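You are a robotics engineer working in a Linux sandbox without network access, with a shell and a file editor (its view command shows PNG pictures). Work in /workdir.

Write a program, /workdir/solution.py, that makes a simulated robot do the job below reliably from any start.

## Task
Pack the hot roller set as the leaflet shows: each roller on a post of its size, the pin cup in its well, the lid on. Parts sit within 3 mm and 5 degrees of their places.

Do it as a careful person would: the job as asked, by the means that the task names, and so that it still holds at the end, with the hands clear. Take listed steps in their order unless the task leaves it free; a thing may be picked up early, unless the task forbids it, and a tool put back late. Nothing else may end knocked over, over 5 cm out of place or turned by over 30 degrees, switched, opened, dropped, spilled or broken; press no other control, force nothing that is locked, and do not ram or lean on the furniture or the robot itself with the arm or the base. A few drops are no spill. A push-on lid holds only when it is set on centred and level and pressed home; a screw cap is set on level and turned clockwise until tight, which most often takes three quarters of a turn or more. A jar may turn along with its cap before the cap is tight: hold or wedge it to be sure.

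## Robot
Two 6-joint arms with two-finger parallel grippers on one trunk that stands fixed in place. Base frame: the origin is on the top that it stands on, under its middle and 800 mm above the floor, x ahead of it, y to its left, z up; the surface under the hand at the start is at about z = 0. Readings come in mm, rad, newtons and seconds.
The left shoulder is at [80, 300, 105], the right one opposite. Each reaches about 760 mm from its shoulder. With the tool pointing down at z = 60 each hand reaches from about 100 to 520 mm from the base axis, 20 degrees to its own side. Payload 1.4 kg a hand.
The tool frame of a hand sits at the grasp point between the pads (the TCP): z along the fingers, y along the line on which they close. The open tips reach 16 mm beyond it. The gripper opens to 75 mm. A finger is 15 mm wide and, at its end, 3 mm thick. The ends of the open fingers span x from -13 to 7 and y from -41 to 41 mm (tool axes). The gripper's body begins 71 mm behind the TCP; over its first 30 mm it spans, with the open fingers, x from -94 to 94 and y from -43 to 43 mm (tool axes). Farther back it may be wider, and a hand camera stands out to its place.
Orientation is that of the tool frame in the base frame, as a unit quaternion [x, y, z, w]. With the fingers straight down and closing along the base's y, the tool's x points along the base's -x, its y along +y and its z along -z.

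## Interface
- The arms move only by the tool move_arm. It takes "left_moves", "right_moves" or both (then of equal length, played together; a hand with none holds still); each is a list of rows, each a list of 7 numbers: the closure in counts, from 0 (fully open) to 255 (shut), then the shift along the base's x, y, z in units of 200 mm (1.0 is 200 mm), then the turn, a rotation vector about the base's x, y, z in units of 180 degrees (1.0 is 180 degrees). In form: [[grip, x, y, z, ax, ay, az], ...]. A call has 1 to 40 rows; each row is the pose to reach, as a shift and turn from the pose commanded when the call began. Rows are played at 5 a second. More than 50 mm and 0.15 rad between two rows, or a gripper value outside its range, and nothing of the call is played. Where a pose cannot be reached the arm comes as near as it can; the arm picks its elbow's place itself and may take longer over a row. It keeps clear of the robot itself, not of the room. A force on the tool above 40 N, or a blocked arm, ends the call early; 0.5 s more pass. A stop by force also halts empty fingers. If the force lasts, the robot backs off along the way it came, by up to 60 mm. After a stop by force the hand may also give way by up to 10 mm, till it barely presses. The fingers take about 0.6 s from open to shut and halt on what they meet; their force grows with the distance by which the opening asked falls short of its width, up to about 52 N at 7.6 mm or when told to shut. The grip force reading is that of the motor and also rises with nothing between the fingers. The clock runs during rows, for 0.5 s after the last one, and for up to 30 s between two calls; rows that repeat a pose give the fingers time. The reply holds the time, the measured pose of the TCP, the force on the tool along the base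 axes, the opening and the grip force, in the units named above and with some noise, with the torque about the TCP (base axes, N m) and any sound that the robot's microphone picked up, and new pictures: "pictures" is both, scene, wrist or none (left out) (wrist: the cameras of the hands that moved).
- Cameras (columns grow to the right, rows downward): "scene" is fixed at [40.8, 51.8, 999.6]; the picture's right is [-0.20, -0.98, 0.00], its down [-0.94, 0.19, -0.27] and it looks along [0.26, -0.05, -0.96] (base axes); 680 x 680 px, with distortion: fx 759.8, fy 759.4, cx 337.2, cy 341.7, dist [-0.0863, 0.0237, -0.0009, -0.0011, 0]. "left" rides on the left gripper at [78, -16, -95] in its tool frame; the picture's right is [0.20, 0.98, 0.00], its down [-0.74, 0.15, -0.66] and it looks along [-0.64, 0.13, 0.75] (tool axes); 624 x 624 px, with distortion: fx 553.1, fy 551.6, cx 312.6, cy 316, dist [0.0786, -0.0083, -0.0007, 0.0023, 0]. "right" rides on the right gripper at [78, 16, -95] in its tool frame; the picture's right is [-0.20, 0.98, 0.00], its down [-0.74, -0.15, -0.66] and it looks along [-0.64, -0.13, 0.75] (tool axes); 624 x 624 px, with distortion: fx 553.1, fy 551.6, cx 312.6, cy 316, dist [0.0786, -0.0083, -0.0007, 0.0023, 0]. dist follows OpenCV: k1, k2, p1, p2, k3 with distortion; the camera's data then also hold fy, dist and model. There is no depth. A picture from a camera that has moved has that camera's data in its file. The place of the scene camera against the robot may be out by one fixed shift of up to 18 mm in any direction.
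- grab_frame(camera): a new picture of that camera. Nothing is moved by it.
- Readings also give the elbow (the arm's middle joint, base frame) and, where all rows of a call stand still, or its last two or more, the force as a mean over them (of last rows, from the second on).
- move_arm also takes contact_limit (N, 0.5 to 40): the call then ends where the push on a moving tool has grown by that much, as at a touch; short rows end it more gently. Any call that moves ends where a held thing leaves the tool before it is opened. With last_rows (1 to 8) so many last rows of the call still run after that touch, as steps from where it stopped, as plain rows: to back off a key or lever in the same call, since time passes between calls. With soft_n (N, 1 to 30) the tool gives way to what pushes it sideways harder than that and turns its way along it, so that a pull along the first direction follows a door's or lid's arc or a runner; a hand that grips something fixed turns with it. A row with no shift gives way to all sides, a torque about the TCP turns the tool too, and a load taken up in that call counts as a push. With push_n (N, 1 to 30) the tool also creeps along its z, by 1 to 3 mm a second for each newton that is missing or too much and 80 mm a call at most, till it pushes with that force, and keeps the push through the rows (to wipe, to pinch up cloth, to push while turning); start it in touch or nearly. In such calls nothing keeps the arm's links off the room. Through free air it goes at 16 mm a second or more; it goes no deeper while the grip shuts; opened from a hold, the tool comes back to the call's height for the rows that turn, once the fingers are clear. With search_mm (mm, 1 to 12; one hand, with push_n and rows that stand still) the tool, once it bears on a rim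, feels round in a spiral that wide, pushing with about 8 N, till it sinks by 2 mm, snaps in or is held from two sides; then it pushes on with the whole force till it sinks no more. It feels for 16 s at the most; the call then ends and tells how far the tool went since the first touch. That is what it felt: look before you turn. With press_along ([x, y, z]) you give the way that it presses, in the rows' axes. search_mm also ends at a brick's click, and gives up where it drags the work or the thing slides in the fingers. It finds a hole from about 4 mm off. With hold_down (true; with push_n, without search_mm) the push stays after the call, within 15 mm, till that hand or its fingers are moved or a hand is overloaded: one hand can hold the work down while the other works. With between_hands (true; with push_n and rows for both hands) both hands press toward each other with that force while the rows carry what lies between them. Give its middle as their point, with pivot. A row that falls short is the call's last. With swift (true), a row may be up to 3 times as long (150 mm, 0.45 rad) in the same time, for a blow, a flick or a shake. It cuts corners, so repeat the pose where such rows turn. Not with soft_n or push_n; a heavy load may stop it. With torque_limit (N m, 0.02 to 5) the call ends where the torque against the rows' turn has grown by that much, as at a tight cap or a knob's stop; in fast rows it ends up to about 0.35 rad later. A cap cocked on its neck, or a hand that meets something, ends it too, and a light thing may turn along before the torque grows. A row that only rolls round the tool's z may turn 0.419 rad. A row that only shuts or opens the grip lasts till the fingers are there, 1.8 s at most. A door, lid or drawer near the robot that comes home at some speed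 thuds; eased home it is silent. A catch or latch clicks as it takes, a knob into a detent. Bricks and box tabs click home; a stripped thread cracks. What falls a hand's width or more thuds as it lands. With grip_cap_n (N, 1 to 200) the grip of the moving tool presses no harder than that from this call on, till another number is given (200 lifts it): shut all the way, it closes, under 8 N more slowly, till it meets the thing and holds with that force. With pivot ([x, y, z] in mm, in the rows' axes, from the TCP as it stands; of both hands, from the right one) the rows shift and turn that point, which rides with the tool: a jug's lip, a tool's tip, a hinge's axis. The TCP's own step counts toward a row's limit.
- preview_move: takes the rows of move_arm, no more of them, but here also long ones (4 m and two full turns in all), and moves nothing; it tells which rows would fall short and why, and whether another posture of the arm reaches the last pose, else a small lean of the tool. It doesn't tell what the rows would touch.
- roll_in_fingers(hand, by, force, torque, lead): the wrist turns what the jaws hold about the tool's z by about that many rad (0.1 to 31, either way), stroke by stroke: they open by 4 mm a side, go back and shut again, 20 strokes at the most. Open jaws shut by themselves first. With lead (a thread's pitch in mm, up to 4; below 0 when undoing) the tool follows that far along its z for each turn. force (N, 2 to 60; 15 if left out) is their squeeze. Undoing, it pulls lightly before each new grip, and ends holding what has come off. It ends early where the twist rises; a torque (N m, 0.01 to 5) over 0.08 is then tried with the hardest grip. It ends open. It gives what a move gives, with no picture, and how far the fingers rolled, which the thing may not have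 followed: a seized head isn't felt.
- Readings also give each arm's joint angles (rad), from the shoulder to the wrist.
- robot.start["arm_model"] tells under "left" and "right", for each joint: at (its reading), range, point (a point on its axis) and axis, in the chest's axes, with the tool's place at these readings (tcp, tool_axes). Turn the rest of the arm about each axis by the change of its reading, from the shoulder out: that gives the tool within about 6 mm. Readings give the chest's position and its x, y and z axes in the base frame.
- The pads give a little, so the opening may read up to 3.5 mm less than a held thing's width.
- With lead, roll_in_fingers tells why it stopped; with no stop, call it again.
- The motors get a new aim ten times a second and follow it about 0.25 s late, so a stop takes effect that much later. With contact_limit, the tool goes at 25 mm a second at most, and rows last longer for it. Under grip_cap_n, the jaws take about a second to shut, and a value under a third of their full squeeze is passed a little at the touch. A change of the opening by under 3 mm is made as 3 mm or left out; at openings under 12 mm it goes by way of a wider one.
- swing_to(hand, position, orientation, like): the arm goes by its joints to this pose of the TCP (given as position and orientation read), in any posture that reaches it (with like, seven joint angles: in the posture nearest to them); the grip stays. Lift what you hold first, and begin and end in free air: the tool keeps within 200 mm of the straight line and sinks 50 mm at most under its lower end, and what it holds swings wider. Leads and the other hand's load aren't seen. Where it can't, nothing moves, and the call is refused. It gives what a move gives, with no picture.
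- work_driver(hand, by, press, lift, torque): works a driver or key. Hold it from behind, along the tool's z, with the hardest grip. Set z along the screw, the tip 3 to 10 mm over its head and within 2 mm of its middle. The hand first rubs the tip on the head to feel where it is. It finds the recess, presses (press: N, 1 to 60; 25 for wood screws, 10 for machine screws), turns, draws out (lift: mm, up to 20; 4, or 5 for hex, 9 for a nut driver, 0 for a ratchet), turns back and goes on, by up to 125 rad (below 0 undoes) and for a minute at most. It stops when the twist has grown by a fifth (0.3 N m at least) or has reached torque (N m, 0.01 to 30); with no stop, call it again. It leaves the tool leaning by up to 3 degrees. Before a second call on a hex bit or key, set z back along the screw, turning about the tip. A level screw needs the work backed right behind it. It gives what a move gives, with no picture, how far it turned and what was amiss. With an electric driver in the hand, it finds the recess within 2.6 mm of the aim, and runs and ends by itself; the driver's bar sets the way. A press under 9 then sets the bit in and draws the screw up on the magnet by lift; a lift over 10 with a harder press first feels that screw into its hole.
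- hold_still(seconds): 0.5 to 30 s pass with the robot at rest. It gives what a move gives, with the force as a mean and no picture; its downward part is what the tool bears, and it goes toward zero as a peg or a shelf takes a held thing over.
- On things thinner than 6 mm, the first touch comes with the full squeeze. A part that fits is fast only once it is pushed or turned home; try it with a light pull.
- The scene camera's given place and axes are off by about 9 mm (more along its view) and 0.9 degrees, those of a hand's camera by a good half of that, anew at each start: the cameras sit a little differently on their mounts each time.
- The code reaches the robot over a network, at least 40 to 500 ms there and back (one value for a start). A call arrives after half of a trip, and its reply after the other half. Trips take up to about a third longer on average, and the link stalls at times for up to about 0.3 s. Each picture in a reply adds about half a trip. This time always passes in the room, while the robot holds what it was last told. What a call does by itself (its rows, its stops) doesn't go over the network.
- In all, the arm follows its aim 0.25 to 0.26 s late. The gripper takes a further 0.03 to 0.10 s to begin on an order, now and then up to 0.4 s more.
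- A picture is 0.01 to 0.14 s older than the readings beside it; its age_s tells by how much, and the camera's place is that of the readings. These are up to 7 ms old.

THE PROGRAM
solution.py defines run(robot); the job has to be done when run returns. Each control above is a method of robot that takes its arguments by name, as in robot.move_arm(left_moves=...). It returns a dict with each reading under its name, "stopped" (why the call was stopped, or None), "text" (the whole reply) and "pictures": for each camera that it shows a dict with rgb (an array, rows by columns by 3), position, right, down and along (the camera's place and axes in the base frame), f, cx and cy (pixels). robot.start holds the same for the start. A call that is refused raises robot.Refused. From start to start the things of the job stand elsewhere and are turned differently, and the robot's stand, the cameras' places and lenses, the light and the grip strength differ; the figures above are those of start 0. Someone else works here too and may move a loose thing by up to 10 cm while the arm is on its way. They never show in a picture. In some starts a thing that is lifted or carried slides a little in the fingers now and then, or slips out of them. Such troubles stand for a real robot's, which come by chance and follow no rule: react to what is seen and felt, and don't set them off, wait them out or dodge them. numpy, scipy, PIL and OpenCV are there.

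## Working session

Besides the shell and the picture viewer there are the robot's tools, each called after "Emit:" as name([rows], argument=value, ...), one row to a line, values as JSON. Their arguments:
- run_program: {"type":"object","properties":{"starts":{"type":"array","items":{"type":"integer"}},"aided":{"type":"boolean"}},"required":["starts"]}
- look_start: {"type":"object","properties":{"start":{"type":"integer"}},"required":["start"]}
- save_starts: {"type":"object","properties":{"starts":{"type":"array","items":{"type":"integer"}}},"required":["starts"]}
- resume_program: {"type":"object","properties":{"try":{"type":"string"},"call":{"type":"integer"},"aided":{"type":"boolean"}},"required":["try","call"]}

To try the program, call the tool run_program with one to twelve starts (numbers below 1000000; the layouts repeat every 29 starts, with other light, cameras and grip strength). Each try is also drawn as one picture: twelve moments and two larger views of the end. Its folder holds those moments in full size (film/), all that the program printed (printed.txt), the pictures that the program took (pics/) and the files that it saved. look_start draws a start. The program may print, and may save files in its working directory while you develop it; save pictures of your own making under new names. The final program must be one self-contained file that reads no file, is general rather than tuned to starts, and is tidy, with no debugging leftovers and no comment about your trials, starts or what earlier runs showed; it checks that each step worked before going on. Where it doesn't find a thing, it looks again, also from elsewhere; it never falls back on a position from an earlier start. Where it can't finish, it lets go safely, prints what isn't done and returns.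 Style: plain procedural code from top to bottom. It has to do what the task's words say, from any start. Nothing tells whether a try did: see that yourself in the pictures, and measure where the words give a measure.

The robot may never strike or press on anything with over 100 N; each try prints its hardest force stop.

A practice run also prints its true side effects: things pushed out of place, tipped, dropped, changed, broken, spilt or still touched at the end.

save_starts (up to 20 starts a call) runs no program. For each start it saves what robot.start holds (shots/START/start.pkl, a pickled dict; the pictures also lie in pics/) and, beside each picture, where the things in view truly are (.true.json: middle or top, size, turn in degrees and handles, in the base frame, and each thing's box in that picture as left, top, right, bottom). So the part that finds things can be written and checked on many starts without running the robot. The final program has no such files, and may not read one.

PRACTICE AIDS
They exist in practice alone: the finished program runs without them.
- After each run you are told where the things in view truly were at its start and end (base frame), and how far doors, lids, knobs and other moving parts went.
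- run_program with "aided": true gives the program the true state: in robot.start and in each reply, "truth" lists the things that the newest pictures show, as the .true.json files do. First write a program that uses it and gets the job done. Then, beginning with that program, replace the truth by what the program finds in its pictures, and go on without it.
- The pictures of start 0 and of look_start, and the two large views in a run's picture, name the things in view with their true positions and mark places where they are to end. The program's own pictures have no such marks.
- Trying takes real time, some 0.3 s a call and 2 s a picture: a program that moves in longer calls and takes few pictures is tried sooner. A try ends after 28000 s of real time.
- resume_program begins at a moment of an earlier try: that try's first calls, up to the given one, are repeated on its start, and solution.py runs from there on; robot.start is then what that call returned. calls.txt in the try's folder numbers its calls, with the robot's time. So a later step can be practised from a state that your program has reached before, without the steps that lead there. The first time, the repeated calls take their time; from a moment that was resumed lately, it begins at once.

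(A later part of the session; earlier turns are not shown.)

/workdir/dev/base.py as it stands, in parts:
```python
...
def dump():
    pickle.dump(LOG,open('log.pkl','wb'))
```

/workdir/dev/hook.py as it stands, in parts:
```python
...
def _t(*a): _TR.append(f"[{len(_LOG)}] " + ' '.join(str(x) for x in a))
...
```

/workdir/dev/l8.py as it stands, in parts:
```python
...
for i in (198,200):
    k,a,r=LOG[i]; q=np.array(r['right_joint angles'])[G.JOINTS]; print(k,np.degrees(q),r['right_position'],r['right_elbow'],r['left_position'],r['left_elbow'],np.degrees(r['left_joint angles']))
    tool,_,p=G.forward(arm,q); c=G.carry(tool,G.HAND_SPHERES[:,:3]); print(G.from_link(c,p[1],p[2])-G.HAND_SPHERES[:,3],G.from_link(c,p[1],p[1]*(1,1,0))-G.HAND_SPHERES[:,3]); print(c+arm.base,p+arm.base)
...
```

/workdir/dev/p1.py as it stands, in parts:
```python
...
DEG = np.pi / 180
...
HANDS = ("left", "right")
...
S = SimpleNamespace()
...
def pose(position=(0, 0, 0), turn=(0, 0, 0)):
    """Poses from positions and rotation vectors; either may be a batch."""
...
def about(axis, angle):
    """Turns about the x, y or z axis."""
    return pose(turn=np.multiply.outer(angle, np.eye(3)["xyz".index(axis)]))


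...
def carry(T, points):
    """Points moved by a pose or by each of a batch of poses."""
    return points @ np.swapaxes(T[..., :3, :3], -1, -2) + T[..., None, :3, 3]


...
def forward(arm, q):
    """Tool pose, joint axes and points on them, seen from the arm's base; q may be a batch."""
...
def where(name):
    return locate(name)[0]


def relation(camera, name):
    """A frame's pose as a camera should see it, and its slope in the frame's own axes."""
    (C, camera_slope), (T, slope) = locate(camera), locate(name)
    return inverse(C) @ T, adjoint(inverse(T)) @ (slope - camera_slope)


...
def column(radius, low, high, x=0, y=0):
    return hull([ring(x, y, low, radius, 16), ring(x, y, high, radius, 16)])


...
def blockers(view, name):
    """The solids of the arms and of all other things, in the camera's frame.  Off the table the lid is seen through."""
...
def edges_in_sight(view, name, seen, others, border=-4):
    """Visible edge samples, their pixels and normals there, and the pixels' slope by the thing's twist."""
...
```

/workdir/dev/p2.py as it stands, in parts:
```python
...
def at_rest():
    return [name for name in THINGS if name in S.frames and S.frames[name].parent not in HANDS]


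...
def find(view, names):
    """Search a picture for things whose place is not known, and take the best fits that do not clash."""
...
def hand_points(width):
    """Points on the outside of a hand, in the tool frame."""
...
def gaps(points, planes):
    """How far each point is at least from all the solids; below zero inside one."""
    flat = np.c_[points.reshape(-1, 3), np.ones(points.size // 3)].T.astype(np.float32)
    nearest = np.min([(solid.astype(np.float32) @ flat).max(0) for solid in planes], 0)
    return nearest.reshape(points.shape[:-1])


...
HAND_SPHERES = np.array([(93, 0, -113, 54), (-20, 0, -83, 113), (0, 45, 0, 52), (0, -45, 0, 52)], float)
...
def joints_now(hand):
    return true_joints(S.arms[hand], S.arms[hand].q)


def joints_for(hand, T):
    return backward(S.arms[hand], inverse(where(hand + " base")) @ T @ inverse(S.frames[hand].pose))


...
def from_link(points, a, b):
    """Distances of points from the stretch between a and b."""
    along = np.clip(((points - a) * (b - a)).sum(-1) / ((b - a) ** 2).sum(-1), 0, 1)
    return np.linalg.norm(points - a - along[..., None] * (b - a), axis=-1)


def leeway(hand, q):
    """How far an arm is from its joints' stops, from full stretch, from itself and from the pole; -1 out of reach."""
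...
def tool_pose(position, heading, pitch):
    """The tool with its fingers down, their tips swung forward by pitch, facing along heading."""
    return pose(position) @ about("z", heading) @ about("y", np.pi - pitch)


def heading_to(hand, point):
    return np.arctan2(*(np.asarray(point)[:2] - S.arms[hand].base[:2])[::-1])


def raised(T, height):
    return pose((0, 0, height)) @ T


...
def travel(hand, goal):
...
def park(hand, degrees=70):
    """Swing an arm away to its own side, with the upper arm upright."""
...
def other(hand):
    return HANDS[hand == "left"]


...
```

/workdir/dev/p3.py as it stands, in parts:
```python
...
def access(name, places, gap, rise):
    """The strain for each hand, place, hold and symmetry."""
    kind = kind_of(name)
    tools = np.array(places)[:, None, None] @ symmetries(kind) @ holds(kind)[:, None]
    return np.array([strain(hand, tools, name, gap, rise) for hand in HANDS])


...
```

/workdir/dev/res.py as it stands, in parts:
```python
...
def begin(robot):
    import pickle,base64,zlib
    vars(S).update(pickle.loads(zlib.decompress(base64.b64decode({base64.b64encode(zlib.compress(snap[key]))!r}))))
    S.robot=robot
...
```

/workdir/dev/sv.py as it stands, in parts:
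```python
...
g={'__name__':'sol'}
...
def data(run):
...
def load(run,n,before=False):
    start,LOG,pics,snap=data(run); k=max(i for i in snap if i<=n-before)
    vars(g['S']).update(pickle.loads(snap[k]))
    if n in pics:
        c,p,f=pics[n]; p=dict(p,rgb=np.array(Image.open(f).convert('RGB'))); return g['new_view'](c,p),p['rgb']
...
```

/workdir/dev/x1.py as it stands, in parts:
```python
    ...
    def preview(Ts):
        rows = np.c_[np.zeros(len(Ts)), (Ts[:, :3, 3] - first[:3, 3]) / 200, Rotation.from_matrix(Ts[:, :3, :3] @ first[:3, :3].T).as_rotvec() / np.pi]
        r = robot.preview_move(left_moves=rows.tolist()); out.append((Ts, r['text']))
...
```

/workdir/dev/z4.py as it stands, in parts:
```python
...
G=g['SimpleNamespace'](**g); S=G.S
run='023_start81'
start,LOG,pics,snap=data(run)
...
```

View /tmp/a.png

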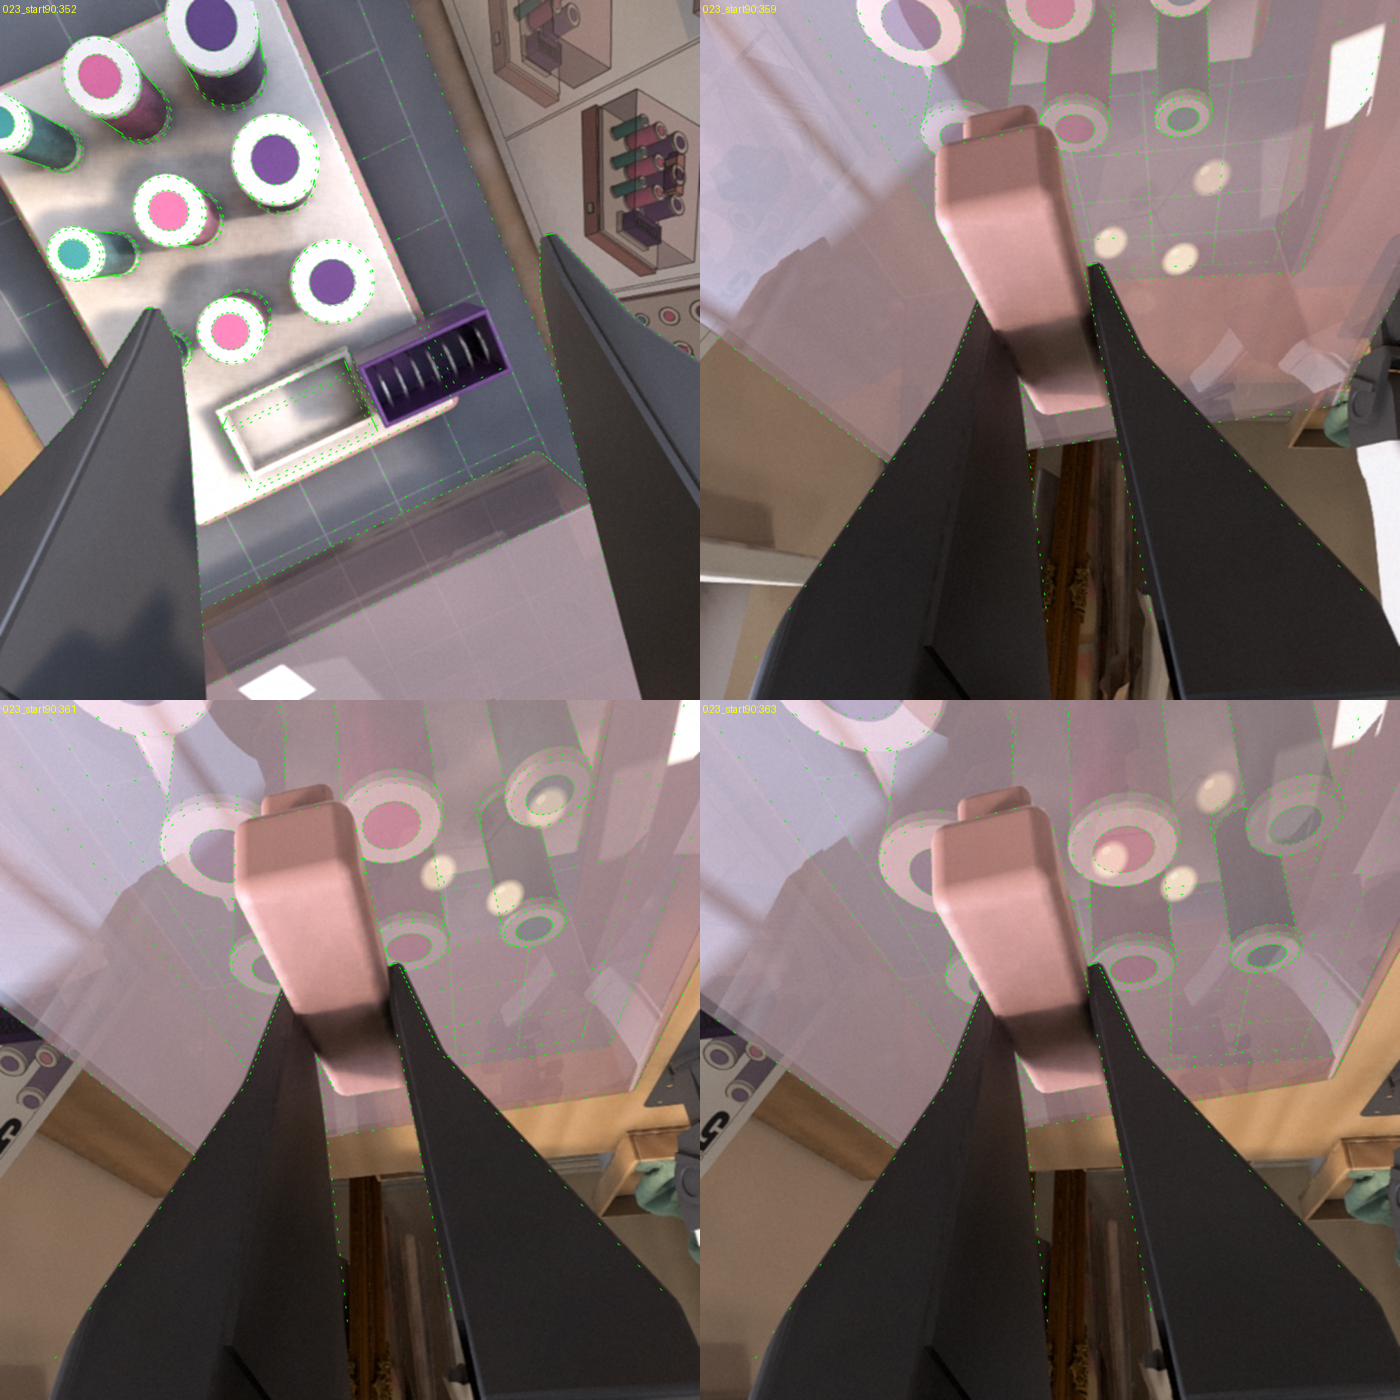

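```bash
cd /workdir/dev; grep "plan\|find\|SETBACK\|TEXT" ../runs/019_start65/trace.txt | cut -c1-150 | awk 'NR>6' | uniq | sed -n '1,14p;40,52p'; python3 - <<'E'
import pickle,glob,sys
from types import SimpleNamespace
out,arms=pickle.load(open('../runs/021_start0/preview.pkl','rb'))
seen=set()
for h,T,t in out:
    k=t[:25]
    if k not in seen: seen.add(k); print(len(T),repr(t[:420]))
    if len(seen)>4: break
E
cat res.py; cat self.pkl | wc -c; grep -l "self.pkl" *.py
```

```text
[36] plan large roller 1 [213.3  42.5   5. ] right cost 0.4 gap 9 pitch 10 None
[36] plan large roller 2 [373.2 113.2   5. ] left cost 1.8 gap 9 pitch 20 None
[36] plan large roller 3 [293.1 182.9   5. ] left cost 1.8 gap 9 pitch 20 None
[40] SETBACK in take the large roller 3 is not where it was
[46] find right camera l3[334,166,5]
[46] plan large roller 1 [212.6  43.4   5. ] right cost 0.4 gap 9 pitch 10 None
[46] plan large roller 2 [372.5 114.1   4.9] left cost 1.9 gap 9 pitch 20 None
[46] plan large roller 3 [334.3 165.5   5. ] left cost 2.1 gap 9 pitch 20 None
[66] plan large roller 1 [212.3  43.4   5. ] right cost 0.8 gap 9 pitch 10 None
[66] plan large roller 2 [372.3 114.    4.9] right cost 2.4 gap 9 pitch 25 None
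[86] plan large roller 1 [212.5  43.4   5. ] right cost 0.7 gap 9 pitch 10 None
[101] plan medium roller 1 [292.5  43.8   4.9] right cost 0.5 gap 9 pitch 10 None
[101] plan medium roller 2 [212.3 113.3   5.1] right cost 0.5 gap 9 pitch 10 None
[101] plan medium roller 3 [371.9 183.8   5. ] left cost 2.4 gap 9 pitch 20 None
[250] TEXT right hand out of reach, approached as far as the arm can: row 1 (row 1: joint 2 at its end (1 is at the shoulder); short by 7.0 mm and 0.0
[250] SETBACK in recover out of reach
[252] TEXT right hand out of reach, approached as far as the arm can: row 1 (row 1: joint 2 at its end (1 is at the shoulder); short by 7.0 mm and 0.0
[252] SETBACK in recover out of reach
[254] TEXT right hand out of reach, approached as far as the arm can: row 1 (row 1: joint 2 at its end (1 is at the shoulder); short by 7.0 mm and 0.0
[254] SETBACK in recover out of reach
[256] TEXT right hand out of reach, approached as far as the arm can: row 1 (row 1: joint 2 at its end (1 is at the shoulder); short by 7.0 mm and 0.0
[256] SETBACK in recover out of reach
28 "left hand would fall short: row 1, 2, 3, 4, 5, 6, 7, 8, 17, 18, 19, 20, 21, 22, 23, 24, 25, 26, 27, 28 (row 1: the arm would meet the robot's body; short by 52.0 mm and 0.506 rad; no clear posture reaches the last pose from here)"
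36 'every row is in reach'
36 "right hand would fall short: row 24, 25, 26, 27, 28, 29, 30, 31, 32, 33, 34, 35, 36 (row 24: the arm would meet the robot's body; short by 7.0 mm and 0.017 rad; no clear posture reaches the last pose from here)"
"""res.py run key [extra.py]: build a solution that resumes from a snapshot"""
import sys,pickle,gzip,base64,zlib
run,key=sys.argv[1],int(sys.argv[2]); snap=pickle.loads(gzip.open(f'/workdir/runs/{run}/snap.pkl').read())
assert key in snap,[k for k in snap if abs(k-key)<8]
src=''.join(open(f'/workdir/dev/p{k}.py').read() for k in (1,2,3))
src+=f'''
def begin(robot):
    import pickle,base64,zlib
    vars(S).update(pickle.loads(zlib.decompress(base64.b64decode({base64.b64encode(zlib.compress(snap[key]))!r}))))
    S.robot=robot
'''+open('/workdir/dev/hook.py').read()+''.join(open(f).read() for f in sys.argv[3:])
open('/workdir/solution.py','w').write(src)
356222
```

```bash
cd /workdir/dev; cat > z6.py <<'E'
from sv import *
G=g['SimpleNamespace'](**g); S=G.S
run='023_start86'; start,log,pics,snap=data(run)
for c in (180,184,188,192):
    load(run,c); r=log[c-1][2]
    arm=S.arms['left']; arm.q=np.array(r['left_joint angles'])[G.JOINTS]
    tool,_,p=G.forward(arm,arm.q); C=G.carry(tool,G.HAND_SPHERES[:,:3])
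    print(c,np.degrees(arm.q).round(),tool[:3,3],'true',G.where('left')[:3,3]-arm.base,'upper',G.from_link(C,p[1],p[2])-G.HAND_SPHERES[:,3],'foot',G.from_link(C,p[1],p[1]*(1,1,0))-G.HAND_SPHERES[:,3],'leeway',G.leeway('left',G.joints_now('left')), 'col',G.gaps(G.carry(tool,G.hand_points(52)),[G.column(62,0,230)]).min())
print(np.degrees(arm.offsets),S.frames['left base'].pose[:3,3],np.degrees(arm.limits))
print(p)
load(run,175); print(G.where('cup'))
for h in G.HANDS:
    a=G.access('cup',[G.where('cup')],9,40)[G.HANDS.index(h),0]; print(h); print(a.T)
E
python3 z6.py; python3 -c "
import pickle; d=pickle.load(open('self.pkl','rb')); print(type(d),len(d)); print([ (type(x),getattr(x,'shape',None)) for x in d[:4]]); print(d[0] if len(d)>5 else '')"
```

```text
180 [ 94. -15. 136.  72. 104. -46.] [  62.93 -115.46   70.15] true [  57.07 -108.37   68.91] upper [ 81.68  18.99 111.93  26.63] foot [105.74  19.04 108.21  18.43] leeway 0.13135108788812863 col 21.640621
184 [ 97. -12. 136.  73. 107. -43.] [  63.59 -113.73   70.73] true [  57.68 -106.81   68.68] upper [ 76.41  18.67 111.4   25.94] foot [106.01  18.9  107.81  17.89] leeway 0.12710454618927816 col 21.357784
188 [ 97. -12. 136.  73. 107. -42.] [  64.07 -112.9    71.97] true [  58.13 -105.95   69.73] upper [ 75.04  18.29 110.68  25.19] foot [105.74  18.56 107.4   17.5 ] leeway 0.12418318946918332 col 20.756878
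192 [ 97. -12. 136.  73. 107. -43.] [  63.8  -113.36   71.36] true [  58.11 -106.57   69.12] upper [ 75.85  18.16 111.    25.64] foot [105.55  18.37 107.61  17.7 ] leeway 0.12779292031168552 col 20.649479
[-0.49  0.34 -0.84 -0.94 -0.19  1.23] [ 54.75 310.15  -0.39] [[-148.  173.]
 [ -88.  118.]
 [   2.  175.]
 [ -88.   88.]
 [   2.  178.]
 [-118.  118.]]
[[   0.      0.     64.1 ]
 [  -2.51  -19.84  105.  ]
 [   4.61   36.81  362.8 ]
 [ -24.84 -198.41  276.79]
 [ -26.88 -214.87  194.59]
 [ -10.66 -169.05  173.56]]
[[  0.76  -0.64  -0.06 122.34]
 [  0.64   0.76   0.   192.16]
 [  0.05  -0.04   1.     2.43]
 [  0.     0.     0.     1.  ]]
left
[[  inf   inf   inf   inf   inf   inf   inf   inf   inf   inf   inf   inf   inf   inf   inf]
 [  inf 18.83 15.5  12.71 13.12 14.69   inf   inf   inf   inf   inf   inf   inf   inf   inf]]
right
[[inf inf inf inf inf inf inf inf inf inf inf inf inf inf inf]
 [inf inf inf inf inf inf inf inf inf inf inf inf inf inf inf]]
<class 'list'> 4081
[(<class 'tuple'>, None), (<class 'tuple'>, None), (<class 'tuple'>, None), (<class 'tuple'>, None)]
(array([-1.99619510e-05,  7.55673073e-01,  1.55750643e+00,  1.52650898e+00,
        1.57088078e+00, -4.45761223e-05]), np.False_, (0, 20, -40, 0))
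```

```bash
cd /workdir/dev; cat > pr.py <<'E'

def _run(robot):
    import pickle
    begin(robot); out = []; cup = where("cup")
    for hand in HANDS:
        arm = S.arms[hand]; park(other(hand))
        p = np.array([190, 130, 200.0]); travel(hand, tool_pose(p, heading_to(hand, p), 10 * DEG))
        first = forward(arm, arm.aim)[0]; shift = arm.q - joints_now(hand) + arm.sag
        for yaw in (0, 90, 180, 270):
            for along in (-18, 0, 18) if yaw % 180 == 0 else (0,):
                for lean in (-10, 0, 10):
                    line = []
                    for pitch in range(-35, 36, 10):
                        T = cup @ pose((along, 0, 33)) @ about("z", yaw * DEG) @ about("x", lean * DEG) @ tool_pose((0, 0, 0), 0, pitch * DEG)
                        q = joints_for(hand, np.array([raised(T, h) for h in (100, 70, 40, 30, 20, 10, 0, -8)]))
                        if not np.isfinite(q).all() or (q < arm.limits[:, 0]).any() or (q > arm.limits[:, 1]).any(): line.append('.'); continue
                        tools = forward(arm, np.vstack([np.linspace(joints_now(hand), q[0], 5)[1:-1], q]) + shift)[0]
                        rows = np.c_[np.full(len(tools), 80 if yaw % 180 == 0 else 0), (tools[:, :3, 3] - first[:3, 3]) / 200, Rotation.from_matrix(tools[:, :3, :3] @ first[:3, :3].T).as_rotvec() / np.pi]
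                        try: t = robot.preview_move(**{hand + '_moves': rows.tolist()})['text']
                        except robot.Refused as e: t = 'REFUSED ' + str(e)
                        out.append((hand, yaw, along, lean, pitch, T, q, t))
                        line.append('o' if 'every row' in t else 'x')
                    _t(hand, yaw, along, lean, ''.join(line))
    pickle.dump(out, open('preview.pkl', 'wb'))
E
python3 res.py 023_start86 175 pr.py; sed -n 173,178p ../runs/023_start86/calls.txt | cut -c1-120
```

```text
173 400.1 s move_arm
174 402.5 s move_arm
175 402.6 s grab_frame
176 410.3 s move_arm
177 412.9 s move_arm
178 413.0 s grab_frame
```

Emit:
resume_program(try="023_start86", call=175)

```text
start 86: the program ran to its end; ended at 419 s after 85 calls; force stops 0; side effects: none; picture: runs/024_start86/film.png
truly, at the start (base frame, mm): roller case middle [303.0, 50.0, 52.0], turned -90.0 degrees; large hair roller middle [223.0, 240.0, 36.0], turned -90.0 degrees; large hair roller middle [303.0, 380.0, 36.0], turned -90.0 degrees; large hair roller middle [383.0, 310.0, 36.0], turned -90.0 degrees; medium hair roller middle [223.0, 310.0, 36.0], turned -90.0 degrees; medium hair roller middle [303.0, 240.0, 36.0], turned -90.0 degrees; medium hair roller middle [383.0, 380.0, 36.0], turned -90.0 degrees; small hair roller middle [223.0, 380.0, 36.0], turned -90.0 degrees; small hair roller middle [383.0, 240.0, 36.0], turned -90.0 degrees; small hair roller middle [303.0, 310.0, 36.0], turned -90.0 degrees; pin cup middle [119.0, 184.0, 23.0], turned 129.0 degrees; clear roller lid middle [303.0, -215.0, 58.0], turned -180.0 degrees; grey work mat middle [303.0, 50.0, 3.0], turned -90.0 degrees; roller leaflet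 middle [567.0, 50.0, 133.0], turned -90.0 degrees; polish lid middle [230.0, -590.0, 15.0], turned -90.0 degrees; polish tin middle [230.0, -590.0, 8.0], turned -90.0 degrees
truly, at the end (base frame, mm): roller case middle [303.0, 50.0, 52.0], turned -90.0 degrees; large hair roller middle [347.0, 135.0, 80.0], turned -138.0 degrees; large hair roller middle [347.0, 25.0, 80.0], turned -149.0 degrees; large hair roller middle [347.0, 80.0, 80.0], turned -116.0 degrees; medium hair roller middle [299.0, 135.0, 80.0], turned -69.0 degrees; medium hair roller middle [299.0, 25.0, 80.0], turned -96.0 degrees; medium hair roller middle [298.0, 80.0, 80.0], turned -119.0 degrees; small hair roller middle [257.0, 135.0, 80.0], turned -89.0 degrees; small hair roller middle [257.0, 80.0, 80.0], turned -89.0 degrees; small hair roller middle [257.0, 25.0, 80.0], turned -88.0 degrees; pin cup middle [119.0, 184.0, 23.0], turned 129.0 degrees; clear roller lid middle [303.0, -215.0, 58.0], turned -180.0 degrees; polish lid middle [230.0, -590.0, 15.0], turned -90.0 degrees; polish dauber middle [220.0, -680.0, 37.0], turned -90.0 degrees; shoe brush middle [325.0, -650.0, 20.0], turned -85.0 degrees; green t-shirt middle [-48.0, 788.0, 48.0], its own corners (two of the hem, then the upper outer ends) [[-44.0, 672.0, 19.0], [-68.0, 803.0, 7.0], [77.0, 696.0, 8.0], [-110.0, 715.0, 7.0]], the middle of its top edge [-19.0, 917.0, 10.0], 13% lying open
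, line 1136, in travel
    raise Setback("out of reach")
<run_path>.Setback: out of reach

calls 85 pics 0 packed 9 setbacks 1
```

```bash
cd /workdir/dev; grep "left " ../runs/024_start86/trace.txt | cut -c1-100 | head -30; sed -i 's/tool_pose(p, heading_to(hand, p), 10 \* DEG))/tool_pose(p, heading_to(hand, p), 10 * DEG if hand == "left" else 35 * DEG))/; s/p = np.array(\[190, 130, 200.0\])/p = np.array([190, 130 if hand == "left" else 80, 200.0])/' pr.py; python3 res.py 023_start86 175 pr.py
```

```text
[1] travel left [190. 130. 200.] err [ 0.7  0.2  2.  -0.1 -0.4 -0.6] F[0.2 0.1 0.7] w51.8 t405.8
[6] left 0 -18 -10 xxxxx...
[11] left 0 -18 0 xxxxx...
[11] left 0 -18 10 ........
[17] left 0 0 -10 xxxxxx..
[21] left 0 0 0 .xxxx...
[21] left 0 0 10 ........
[27] left 0 18 -10 ooxxxx..
[31] left 0 18 0 .ooox...
[31] left 0 18 10 ........
[31] left 90 0 -10 ........
[31] left 90 0 0 ........
[31] left 90 0 10 ........
[33] left 180 -18 -10 ....ox..
[39] left 180 -18 0 ..xxxxxx
[46] left 180 -18 10 .xxxxxxx
[46] left 180 0 -10 ........
[51] left 180 0 0 ..xxxxx.
[57] left 180 0 10 .xxxxxx.
[57] left 180 18 -10 ........
[61] left 180 18 0 ..xxxx..
[67] left 180 18 10 .xxxxxx.
[73] left 270 0 -10 ..xxxxxx
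[79] left 270 0 0 ..xxxxxx
[84] left 270 0 10 ...oxxxx
[85] travel left [166.  591.2 180. ] err [-0.6  1.1 -0.2 -0.3  0.  -0.2] F[1.6 2.7 3.2] w51.8 t418.7
```

Emit:
resume_program(try="023_start86", call=175)

```text
start 86: the program ran to its end; ended at 430 s after 111 calls; force stops 0; side effects: none; picture: runs/025_start86/film.png
truly, at the start (base frame, mm): roller case middle [303.0, 50.0, 52.0], turned -90.0 degrees; large hair roller middle [223.0, 240.0, 36.0], turned -90.0 degrees; large hair roller middle [303.0, 380.0, 36.0], turned -90.0 degrees; large hair roller middle [383.0, 310.0, 36.0], turned -90.0 degrees; medium hair roller middle [223.0, 310.0, 36.0], turned -90.0 degrees; medium hair roller middle [303.0, 240.0, 36.0], turned -90.0 degrees; medium hair roller middle [383.0, 380.0, 36.0], turned -90.0 degrees; small hair roller middle [223.0, 380.0, 36.0], turned -90.0 degrees; small hair roller middle [383.0, 240.0, 36.0], turned -90.0 degrees; small hair roller middle [303.0, 310.0, 36.0], turned -90.0 degrees; pin cup middle [119.0, 184.0, 23.0], turned 129.0 degrees; clear roller lid middle [303.0, -215.0, 58.0], turned -180.0 degrees; grey work mat middle [303.0, 50.0, 3.0], turned -90.0 degrees; roller leaflet middle [567.0, 50.0, 133.0], turned -90.0 degrees; polish lid middle [230.0, -590.0, 15.0], turned -90.0 degrees; polish tin middle [230.0, -590.0, 8.0], turned -90.0 degrees
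truly, at the end (base frame, mm): roller case middle [303.0, 50.0, 52.0], turned -90.0 degrees; large hair roller middle [347.0, 135.0, 80.0], turned -138.0 degrees; large hair roller middle [347.0, 25.0, 80.0], turned -149.0 degrees; large hair roller middle [347.0, 80.0, 80.0], turned -116.0 degrees; medium hair roller middle [299.0, 135.0, 80.0], turned -69.0 degrees; medium hair roller middle [299.0, 25.0, 80.0], turned -96.0 degrees; medium hair roller middle [298.0, 80.0, 80.0], turned -119.0 degrees; small hair roller middle [257.0, 135.0, 80.0], turned -89.0 degrees; small hair roller middle [257.0, 80.0, 80.0], turned -89.0 degrees; small hair roller middle [257.0, 25.0, 80.0], turned -88.0 degrees; pin cup middle [119.0, 184.0, 23.0], turned 129.0 degrees; clear roller lid middle [303.0, -215.0, 58.0], turned -180.0 degrees; grey work mat middle [303.0, 50.0, 3.0], turned -90.0 degrees; green t-shirt middle [-48.0, 788.0, 48.0], its own corners (two of the hem, then the upper outer ends) [[-44.0, 672.0, 19.0], [-68.0, 803.0, 7.0], [77.0, 696.0, 8.0], [-110.0, 715.0, 7.0]], the middle of its top edge [-19.0, 917.0, 10.0], 13% lying open; roller leaflet middle [567.0, 50.0, 133.0], turned -90.0 degrees; blue shorts middle [271.0, 875.0, -71.0], its own corners (two of the hem, then the upper outer ends) [[262.0, 823.0, -103.0], [379.0, 828.0, -103.0], [393.0, 936.0, -101.0], [244.0, 963.0, -101.0]], the middle of its top edge [349.0, 891.0, -103.0], 18% lying open
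calls 111 pics 0 packed 9 setbacks 0
```

```bash
cd /workdir/dev; grep "right " ../runs/025_start86/trace.txt | cut -c1-100 | grep -v "\.\.\.\.\.\.\.\."; cat > z7.py <<'E'
from sv import *
import re
G=g['SimpleNamespace'](**g); S=G.S
load('023_start86',175)
out=pickle.load(open('../runs/025_start86/preview.pkl','rb'))
for hand,yaw,along,lean,pitch,T,q,t in out:
    if lean or (hand=='left' and yaw==180 and along): continue
    arm=S.arms[hand]; rows=re.findall(r'fall short: row ([\d, ]+)',t)
    print(hand[0],yaw,along,pitch,np.degrees(q[-2]).round().astype(int),'lee',G.leeway(hand,q[[2,-2]]).round(2),rows,t[t.find(':',30)+2:][:45] if rows else 'OK')
E
python3 z7.py
```

```text
[87] travel right [190.  80. 200.] err [ 0.   0.2 -0.4 -0.3  0.4 -0.1] F[-0.4  0.9  0.8] w75.0 t428.
[88] right 0 -18 -10 .......x
[90] right 0 -18 0 ......xx
[93] right 0 -18 10 .....xxx
[94] right 0 0 -10 .......x
[96] right 0 0 0 ......xx
[99] right 0 0 10 .....xxx
[100] right 0 18 -10 .......x
[102] right 0 18 0 ......xx
[105] right 0 18 10 .....xxx
[108] right 90 0 -10 .....ooo
[110] right 90 0 0 ......oo
[111] right 90 0 10 .......o
l 0 -18 -35 [ 17 -11 150  60  62  52] lee [-0.   -0.03] ['8, 9, 10, 11 '] the arm would meet the robot's body; short by
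l 0 -18 -25 [ 25 -21 150  60  69  62] lee [ 0.01 -0.05] ['8, 9, 10, 11 '] the arm would meet the robot's body; short by
l 0 -18 -15 [ 34 -29 150  60  77  74] lee [ 0.02 -0.05] ['8, 9, 10, 11 '] the arm would meet the robot's body; short by
l 0 -18 -5 [ 47 -33 149  62  87  86] lee [ 0.04 -0.05] ['8, 9, 10, 11 '] the arm would meet the robot's body; short by
l 0 -18 5 [ 60 -32 147  64  97 100] lee [ 0.06 -0.03] ['8, 9, 10, 11 '] the arm would meet the robot's body; short by
l 0 0 -25 [ 18 -18 148  61  70  55] lee [ 0.02 -0.03] ['10, 11 '] the arm would meet the robot's body; short by
l 0 0 -15 [ 27 -27 149  61  77  66] lee [ 0.02 -0.05] ['9, 10, 11 '] the arm would meet the robot's body; short by
l 0 0 -5 [ 39 -32 149  62  87  78] lee [ 0.03 -0.06] ['9, 10, 11 '] the arm would meet the robot's body; short by
l 0 0 5 [ 52 -33 148  64  97  91] lee [ 0.04 -0.05] ['9, 10, 11 '] the arm would meet the robot's body; short by
l 0 18 -25 [ 13 -15 146  62  71  50] lee [ 0.05 -0.  ] [] OK
l 0 18 -15 [ 21 -24 147  61  78  60] lee [ 0.04 -0.03] [] OK
l 0 18 -5 [ 31 -30 148  62  86  71] lee [ 0.04 -0.05] [] OK
l 0 18 5 [ 44 -34 148  63  97  83] lee [ 0.04 -0.06] ['11 '] the arm would meet the robot's body; short by
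l 180 0 -15 [ 93 -14 143  61 104 -46] lee [0.15 0.09] ['10, 11 '] the arm would meet the robot's body; short by
l 180 0 -5 [ 85 -22 145  60  97 -55] lee [0.12 0.05] ['10, 11 '] the arm would meet the robot's body; short by
l 180 0 5 [ 76 -29 146  60  88 -65] lee [0.1  0.01] ['10, 11 '] the arm would meet the robot's body; short by
l 180 0 15 [ 64 -33 147  61  78 -76] lee [ 0.07 -0.02] ['10, 11 '] the arm would meet the robot's body; short by
l 180 0 25 [ 50 -33 147  63  67 -90] lee [ 0.05 -0.04] ['10, 11 '] the arm would meet the robot's body; short by
l 270 0 -15 [ 58  -4 133  64  90   8] lee [ 0.06 -0.01] ['4 '] joint 4 at its end (1 is at the shoulder); sh
l 270 0 -5 [ 60 -14 139  59  92   9] lee [-0.01 -0.1 ] ['11 '] the arm would meet the robot's body; short by
l 270 0 5 [ 62 -26 144  55  93  11] lee [-0.08 -0.21] ['7, 8, 9, 10, 11 '] the arm would meet the robot's body; short by
l 270 0 15 [ 64 -38 150  52  96  13] lee [-0.17 -0.25] ['6, 7, 8, 9, 10, 11 '] the arm would meet the robot's body; short by
l 270 0 25 [ 68 -51 155  50 100  15] lee [-0.23 -0.18] ['5, 6, 7, 8, 9, 10, 11 '] the arm would meet the robot's body; short by
l 270 0 35 [ 75 -64 160  50 106  19] lee [-0.21 -0.27] ['5, 6, 7, 8, 9, 10, 11 '] the arm would meet the robot's body; short by
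r 0 -18 25 [ 89  39  74  50 111  45] lee [0.31 0.31] ['7, 8, 9, 10, 11 '] the arm would meet the robot's body; short by
r 0 -18 35 [ 91  33  86  37 119  45] lee [0.26 0.26] ['8, 9, 10, 11 '] the arm would meet the robot's body; short by
r 0 0 25 [ 87  42  69  51 110  43] lee [0.34 0.33] ['7, 8, 9, 10, 11 '] the arm would meet the robot's body; short by
r 0 0 35 [ 90  36  82  38 118  43] lee [0.29 0.29] ['8, 9, 10, 11 '] the arm would meet the robot's body; short by
r 0 18 25 [ 85  45  63  53 110  42] lee [0.36 0.36] ['9, 10, 11 '] the arm would meet the robot's body; short by
r 0 18 35 [ 88  38  78  38 117  41] lee [0.32 0.32] ['9, 10, 11 '] the arm would meet the robot's body; short by
r 90 0 25 [ 82  42  68  53  74 -46] lee [0.43 0.43] [] OK
r 90 0 35 [ 79  36  80  40  66 -47] lee [0.48 0.47] [] OK
```

```bash
cd /workdir/dev; cat > z8.py <<'E'
from sv import *
import re
G=g['SimpleNamespace'](**g); S=G.S
for run,n in (('023_start81',184),('023_start90',214),('023_start87',192)):
    v,rgb=load(run,n,True); hand=v.camera.split()[0]; arm=S.arms[hand]; T0=G.where(hand)
    for d in ((0,0,-20),(0,0,0),(0,0,45),(-40,0,45),(0,30,45),(-40,30,45)):
        q=G.joints_for(hand,G.pose(d)@T0); arm.q=arm.q+q-G.joints_now(hand); o=[]
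        for name in G.at_rest():
            seen=G.relation(v.camera,name)[0]; e,px,nr,sl=G.edges_in_sight(v,name,seen,G.blockers(v,name))
            if len(e)>=25: o.append(f"{name[0]}{name[-1]}:{len(e)}/{int((np.abs((G.where(name)[:3,:3]@e[:,3:6].T)[1])>.7).sum())}")
        print(run,d,round(G.leeway(hand,q).item(),2),*o)
E=[]
for f in glob.glob('../runs/02[023]_*/trace.txt'):
    for l in open(f):
        m=re.search(r'(travel|glide) (.*?)err \[(.*?)\]',l)
        if m and 'PRESS' not in l:
            e=np.array(m[3].split(),float); E.append((np.linalg.norm(e[:3]),np.linalg.norm(e[3:]),f[8:19],l[:110]))
E.sort(reverse=True); print(len(E),np.percentile([e[0] for e in E],[50,90,99,99.9]))
for e in [e for e in E if e[2]!='023_start90'][:6]: print(round(e[0],1),e[2],e[3])
E
python3 z8.py
```

```text
023_start81 (0, 0, -20) 0.38 ce:42/15 l2:26/7 m1:46/9 ld:35/4
023_start81 (0, 0, 0) 0.3 ce:25/2 l2:53/20 m1:53/3 ld:47/7
023_start81 (0, 0, 45) 0.11 mt:27/15 l2:118/41 m1:71/27 ld:68/13
023_start81 (-40, 0, 45) 0.13 l2:90/34 m1:126/44 s1:79/39 ld:62/12
023_start81 (0, 30, 45) 0.06 ce:46/4 mt:35/24 l2:50/19 l3:70/16 m1:74/34 ld:53/8
023_start81 (-40, 30, 45) 0.09 ce:35/8 mt:33/19 l3:81/26 m1:56/25 m2:66/20 s1:79/42 ld:68/12
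023_start90 (0, 0, -20) 0.39 ce:47/18 l1:35/16 m2:82/26 ld:26/0
023_start90 (0, 0, 0) 0.31 ce:49/18 l1:81/39 m2:105/42 ld:37/4
023_start90 (0, 0, 45) 0.13 ce:40/8 mt:29/17 l1:121/48 l3:26/5 m2:118/42 ld:63/11
023_start90 (-40, 0, 45) 0.12 l1:96/41 l3:28/9 m2:125/52 s3:119/35 ld:55/8
023_start90 (0, 30, 45) 0.13 ce:53/6 mt:36/24 l1:52/22 l3:83/36 m2:100/50 m3:54/5 ld:53/8
023_start90 (-40, 30, 45) 0.12 ce:31/7 mt:32/18 l3:97/45 m2:58/29 m3:103/35 s2:43/3 s3:133/48 ld:55/8
023_start87 (0, 0, -20) 0.36 ce:49/17 l1:58/32 m1:100/42 s1:26/4 ld:29/1
023_start87 (0, 0, 0) 0.29 ce:53/19 mt:26/14 l1:103/44 m1:125/55 ld:40/4
023_start87 (0, 0, 45) 0.11 ce:41/7 mt:29/17 l1:121/48 l3:39/6 m1:116/42 ld:64/11
023_start87 (-40, 0, 45) 0.11 ce:35/6 l1:103/44 l3:51/10 m1:125/51 m2:31/7 s1:120/43 ld:55/8
023_start87 (0, 30, 45) 0.1 ce:56/5 mt:35/23 l1:54/22 l3:107/41 m1:102/50 m2:65/21 ld:54/8
023_start87 (-40, 30, 45) 0.1 ce:34/8 mt:33/19 l3:118/41 m1:62/32 m2:113/52 s1:135/57 s2:67/24 ld:56/8
2042 [ 1.92  4.1   7.64 14.12]
10.6 023_start81 [420] travel right [311.2  52.6 186.2] err [ -0.2  -0.8 -10.6  -1.1   1.7   0.6] F[ 1.9  2.6 -0.8] w17.6 t847.
10.1 020_start75 [235] travel right [ 280.2 -163.4  253.3] err [-7.5 -4.9 -4.7 -1.   1.8  0.6] F[-0.7 -1.6 -3. ] w17.7 t551.0

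10.1 023_start89 [54] travel right [385.4 108.6  94.6] err [ -0.5  -0.  -10.1   0.1   0.8  -0. ] F[-3.  -3.8 -2.3] w54.0 t177.2
9.8 020_start69 [51] travel right [316.1 180.4  95. ] err [-0.2 -1.9 -9.6 -0.1  1.2  0.1] F[4.1 5.1 2. ] w54.0 t161.0

9.8 020_start72 [308] travel right [ 281.9 -163.3  254.3] err [-6.6 -5.  -5.2 -1.2  1.6  0.8] F[-0.4  0.4 -2.8] w17.9 t843.8

8.9 020_start68 [203]   glide  [ 293.4 -219.7  131.3] err [-5.2 -1.7 -7.   0.6  1.6 -0.3] F[ 0.3  0.2 -3.5] w17.8 t467.9
```

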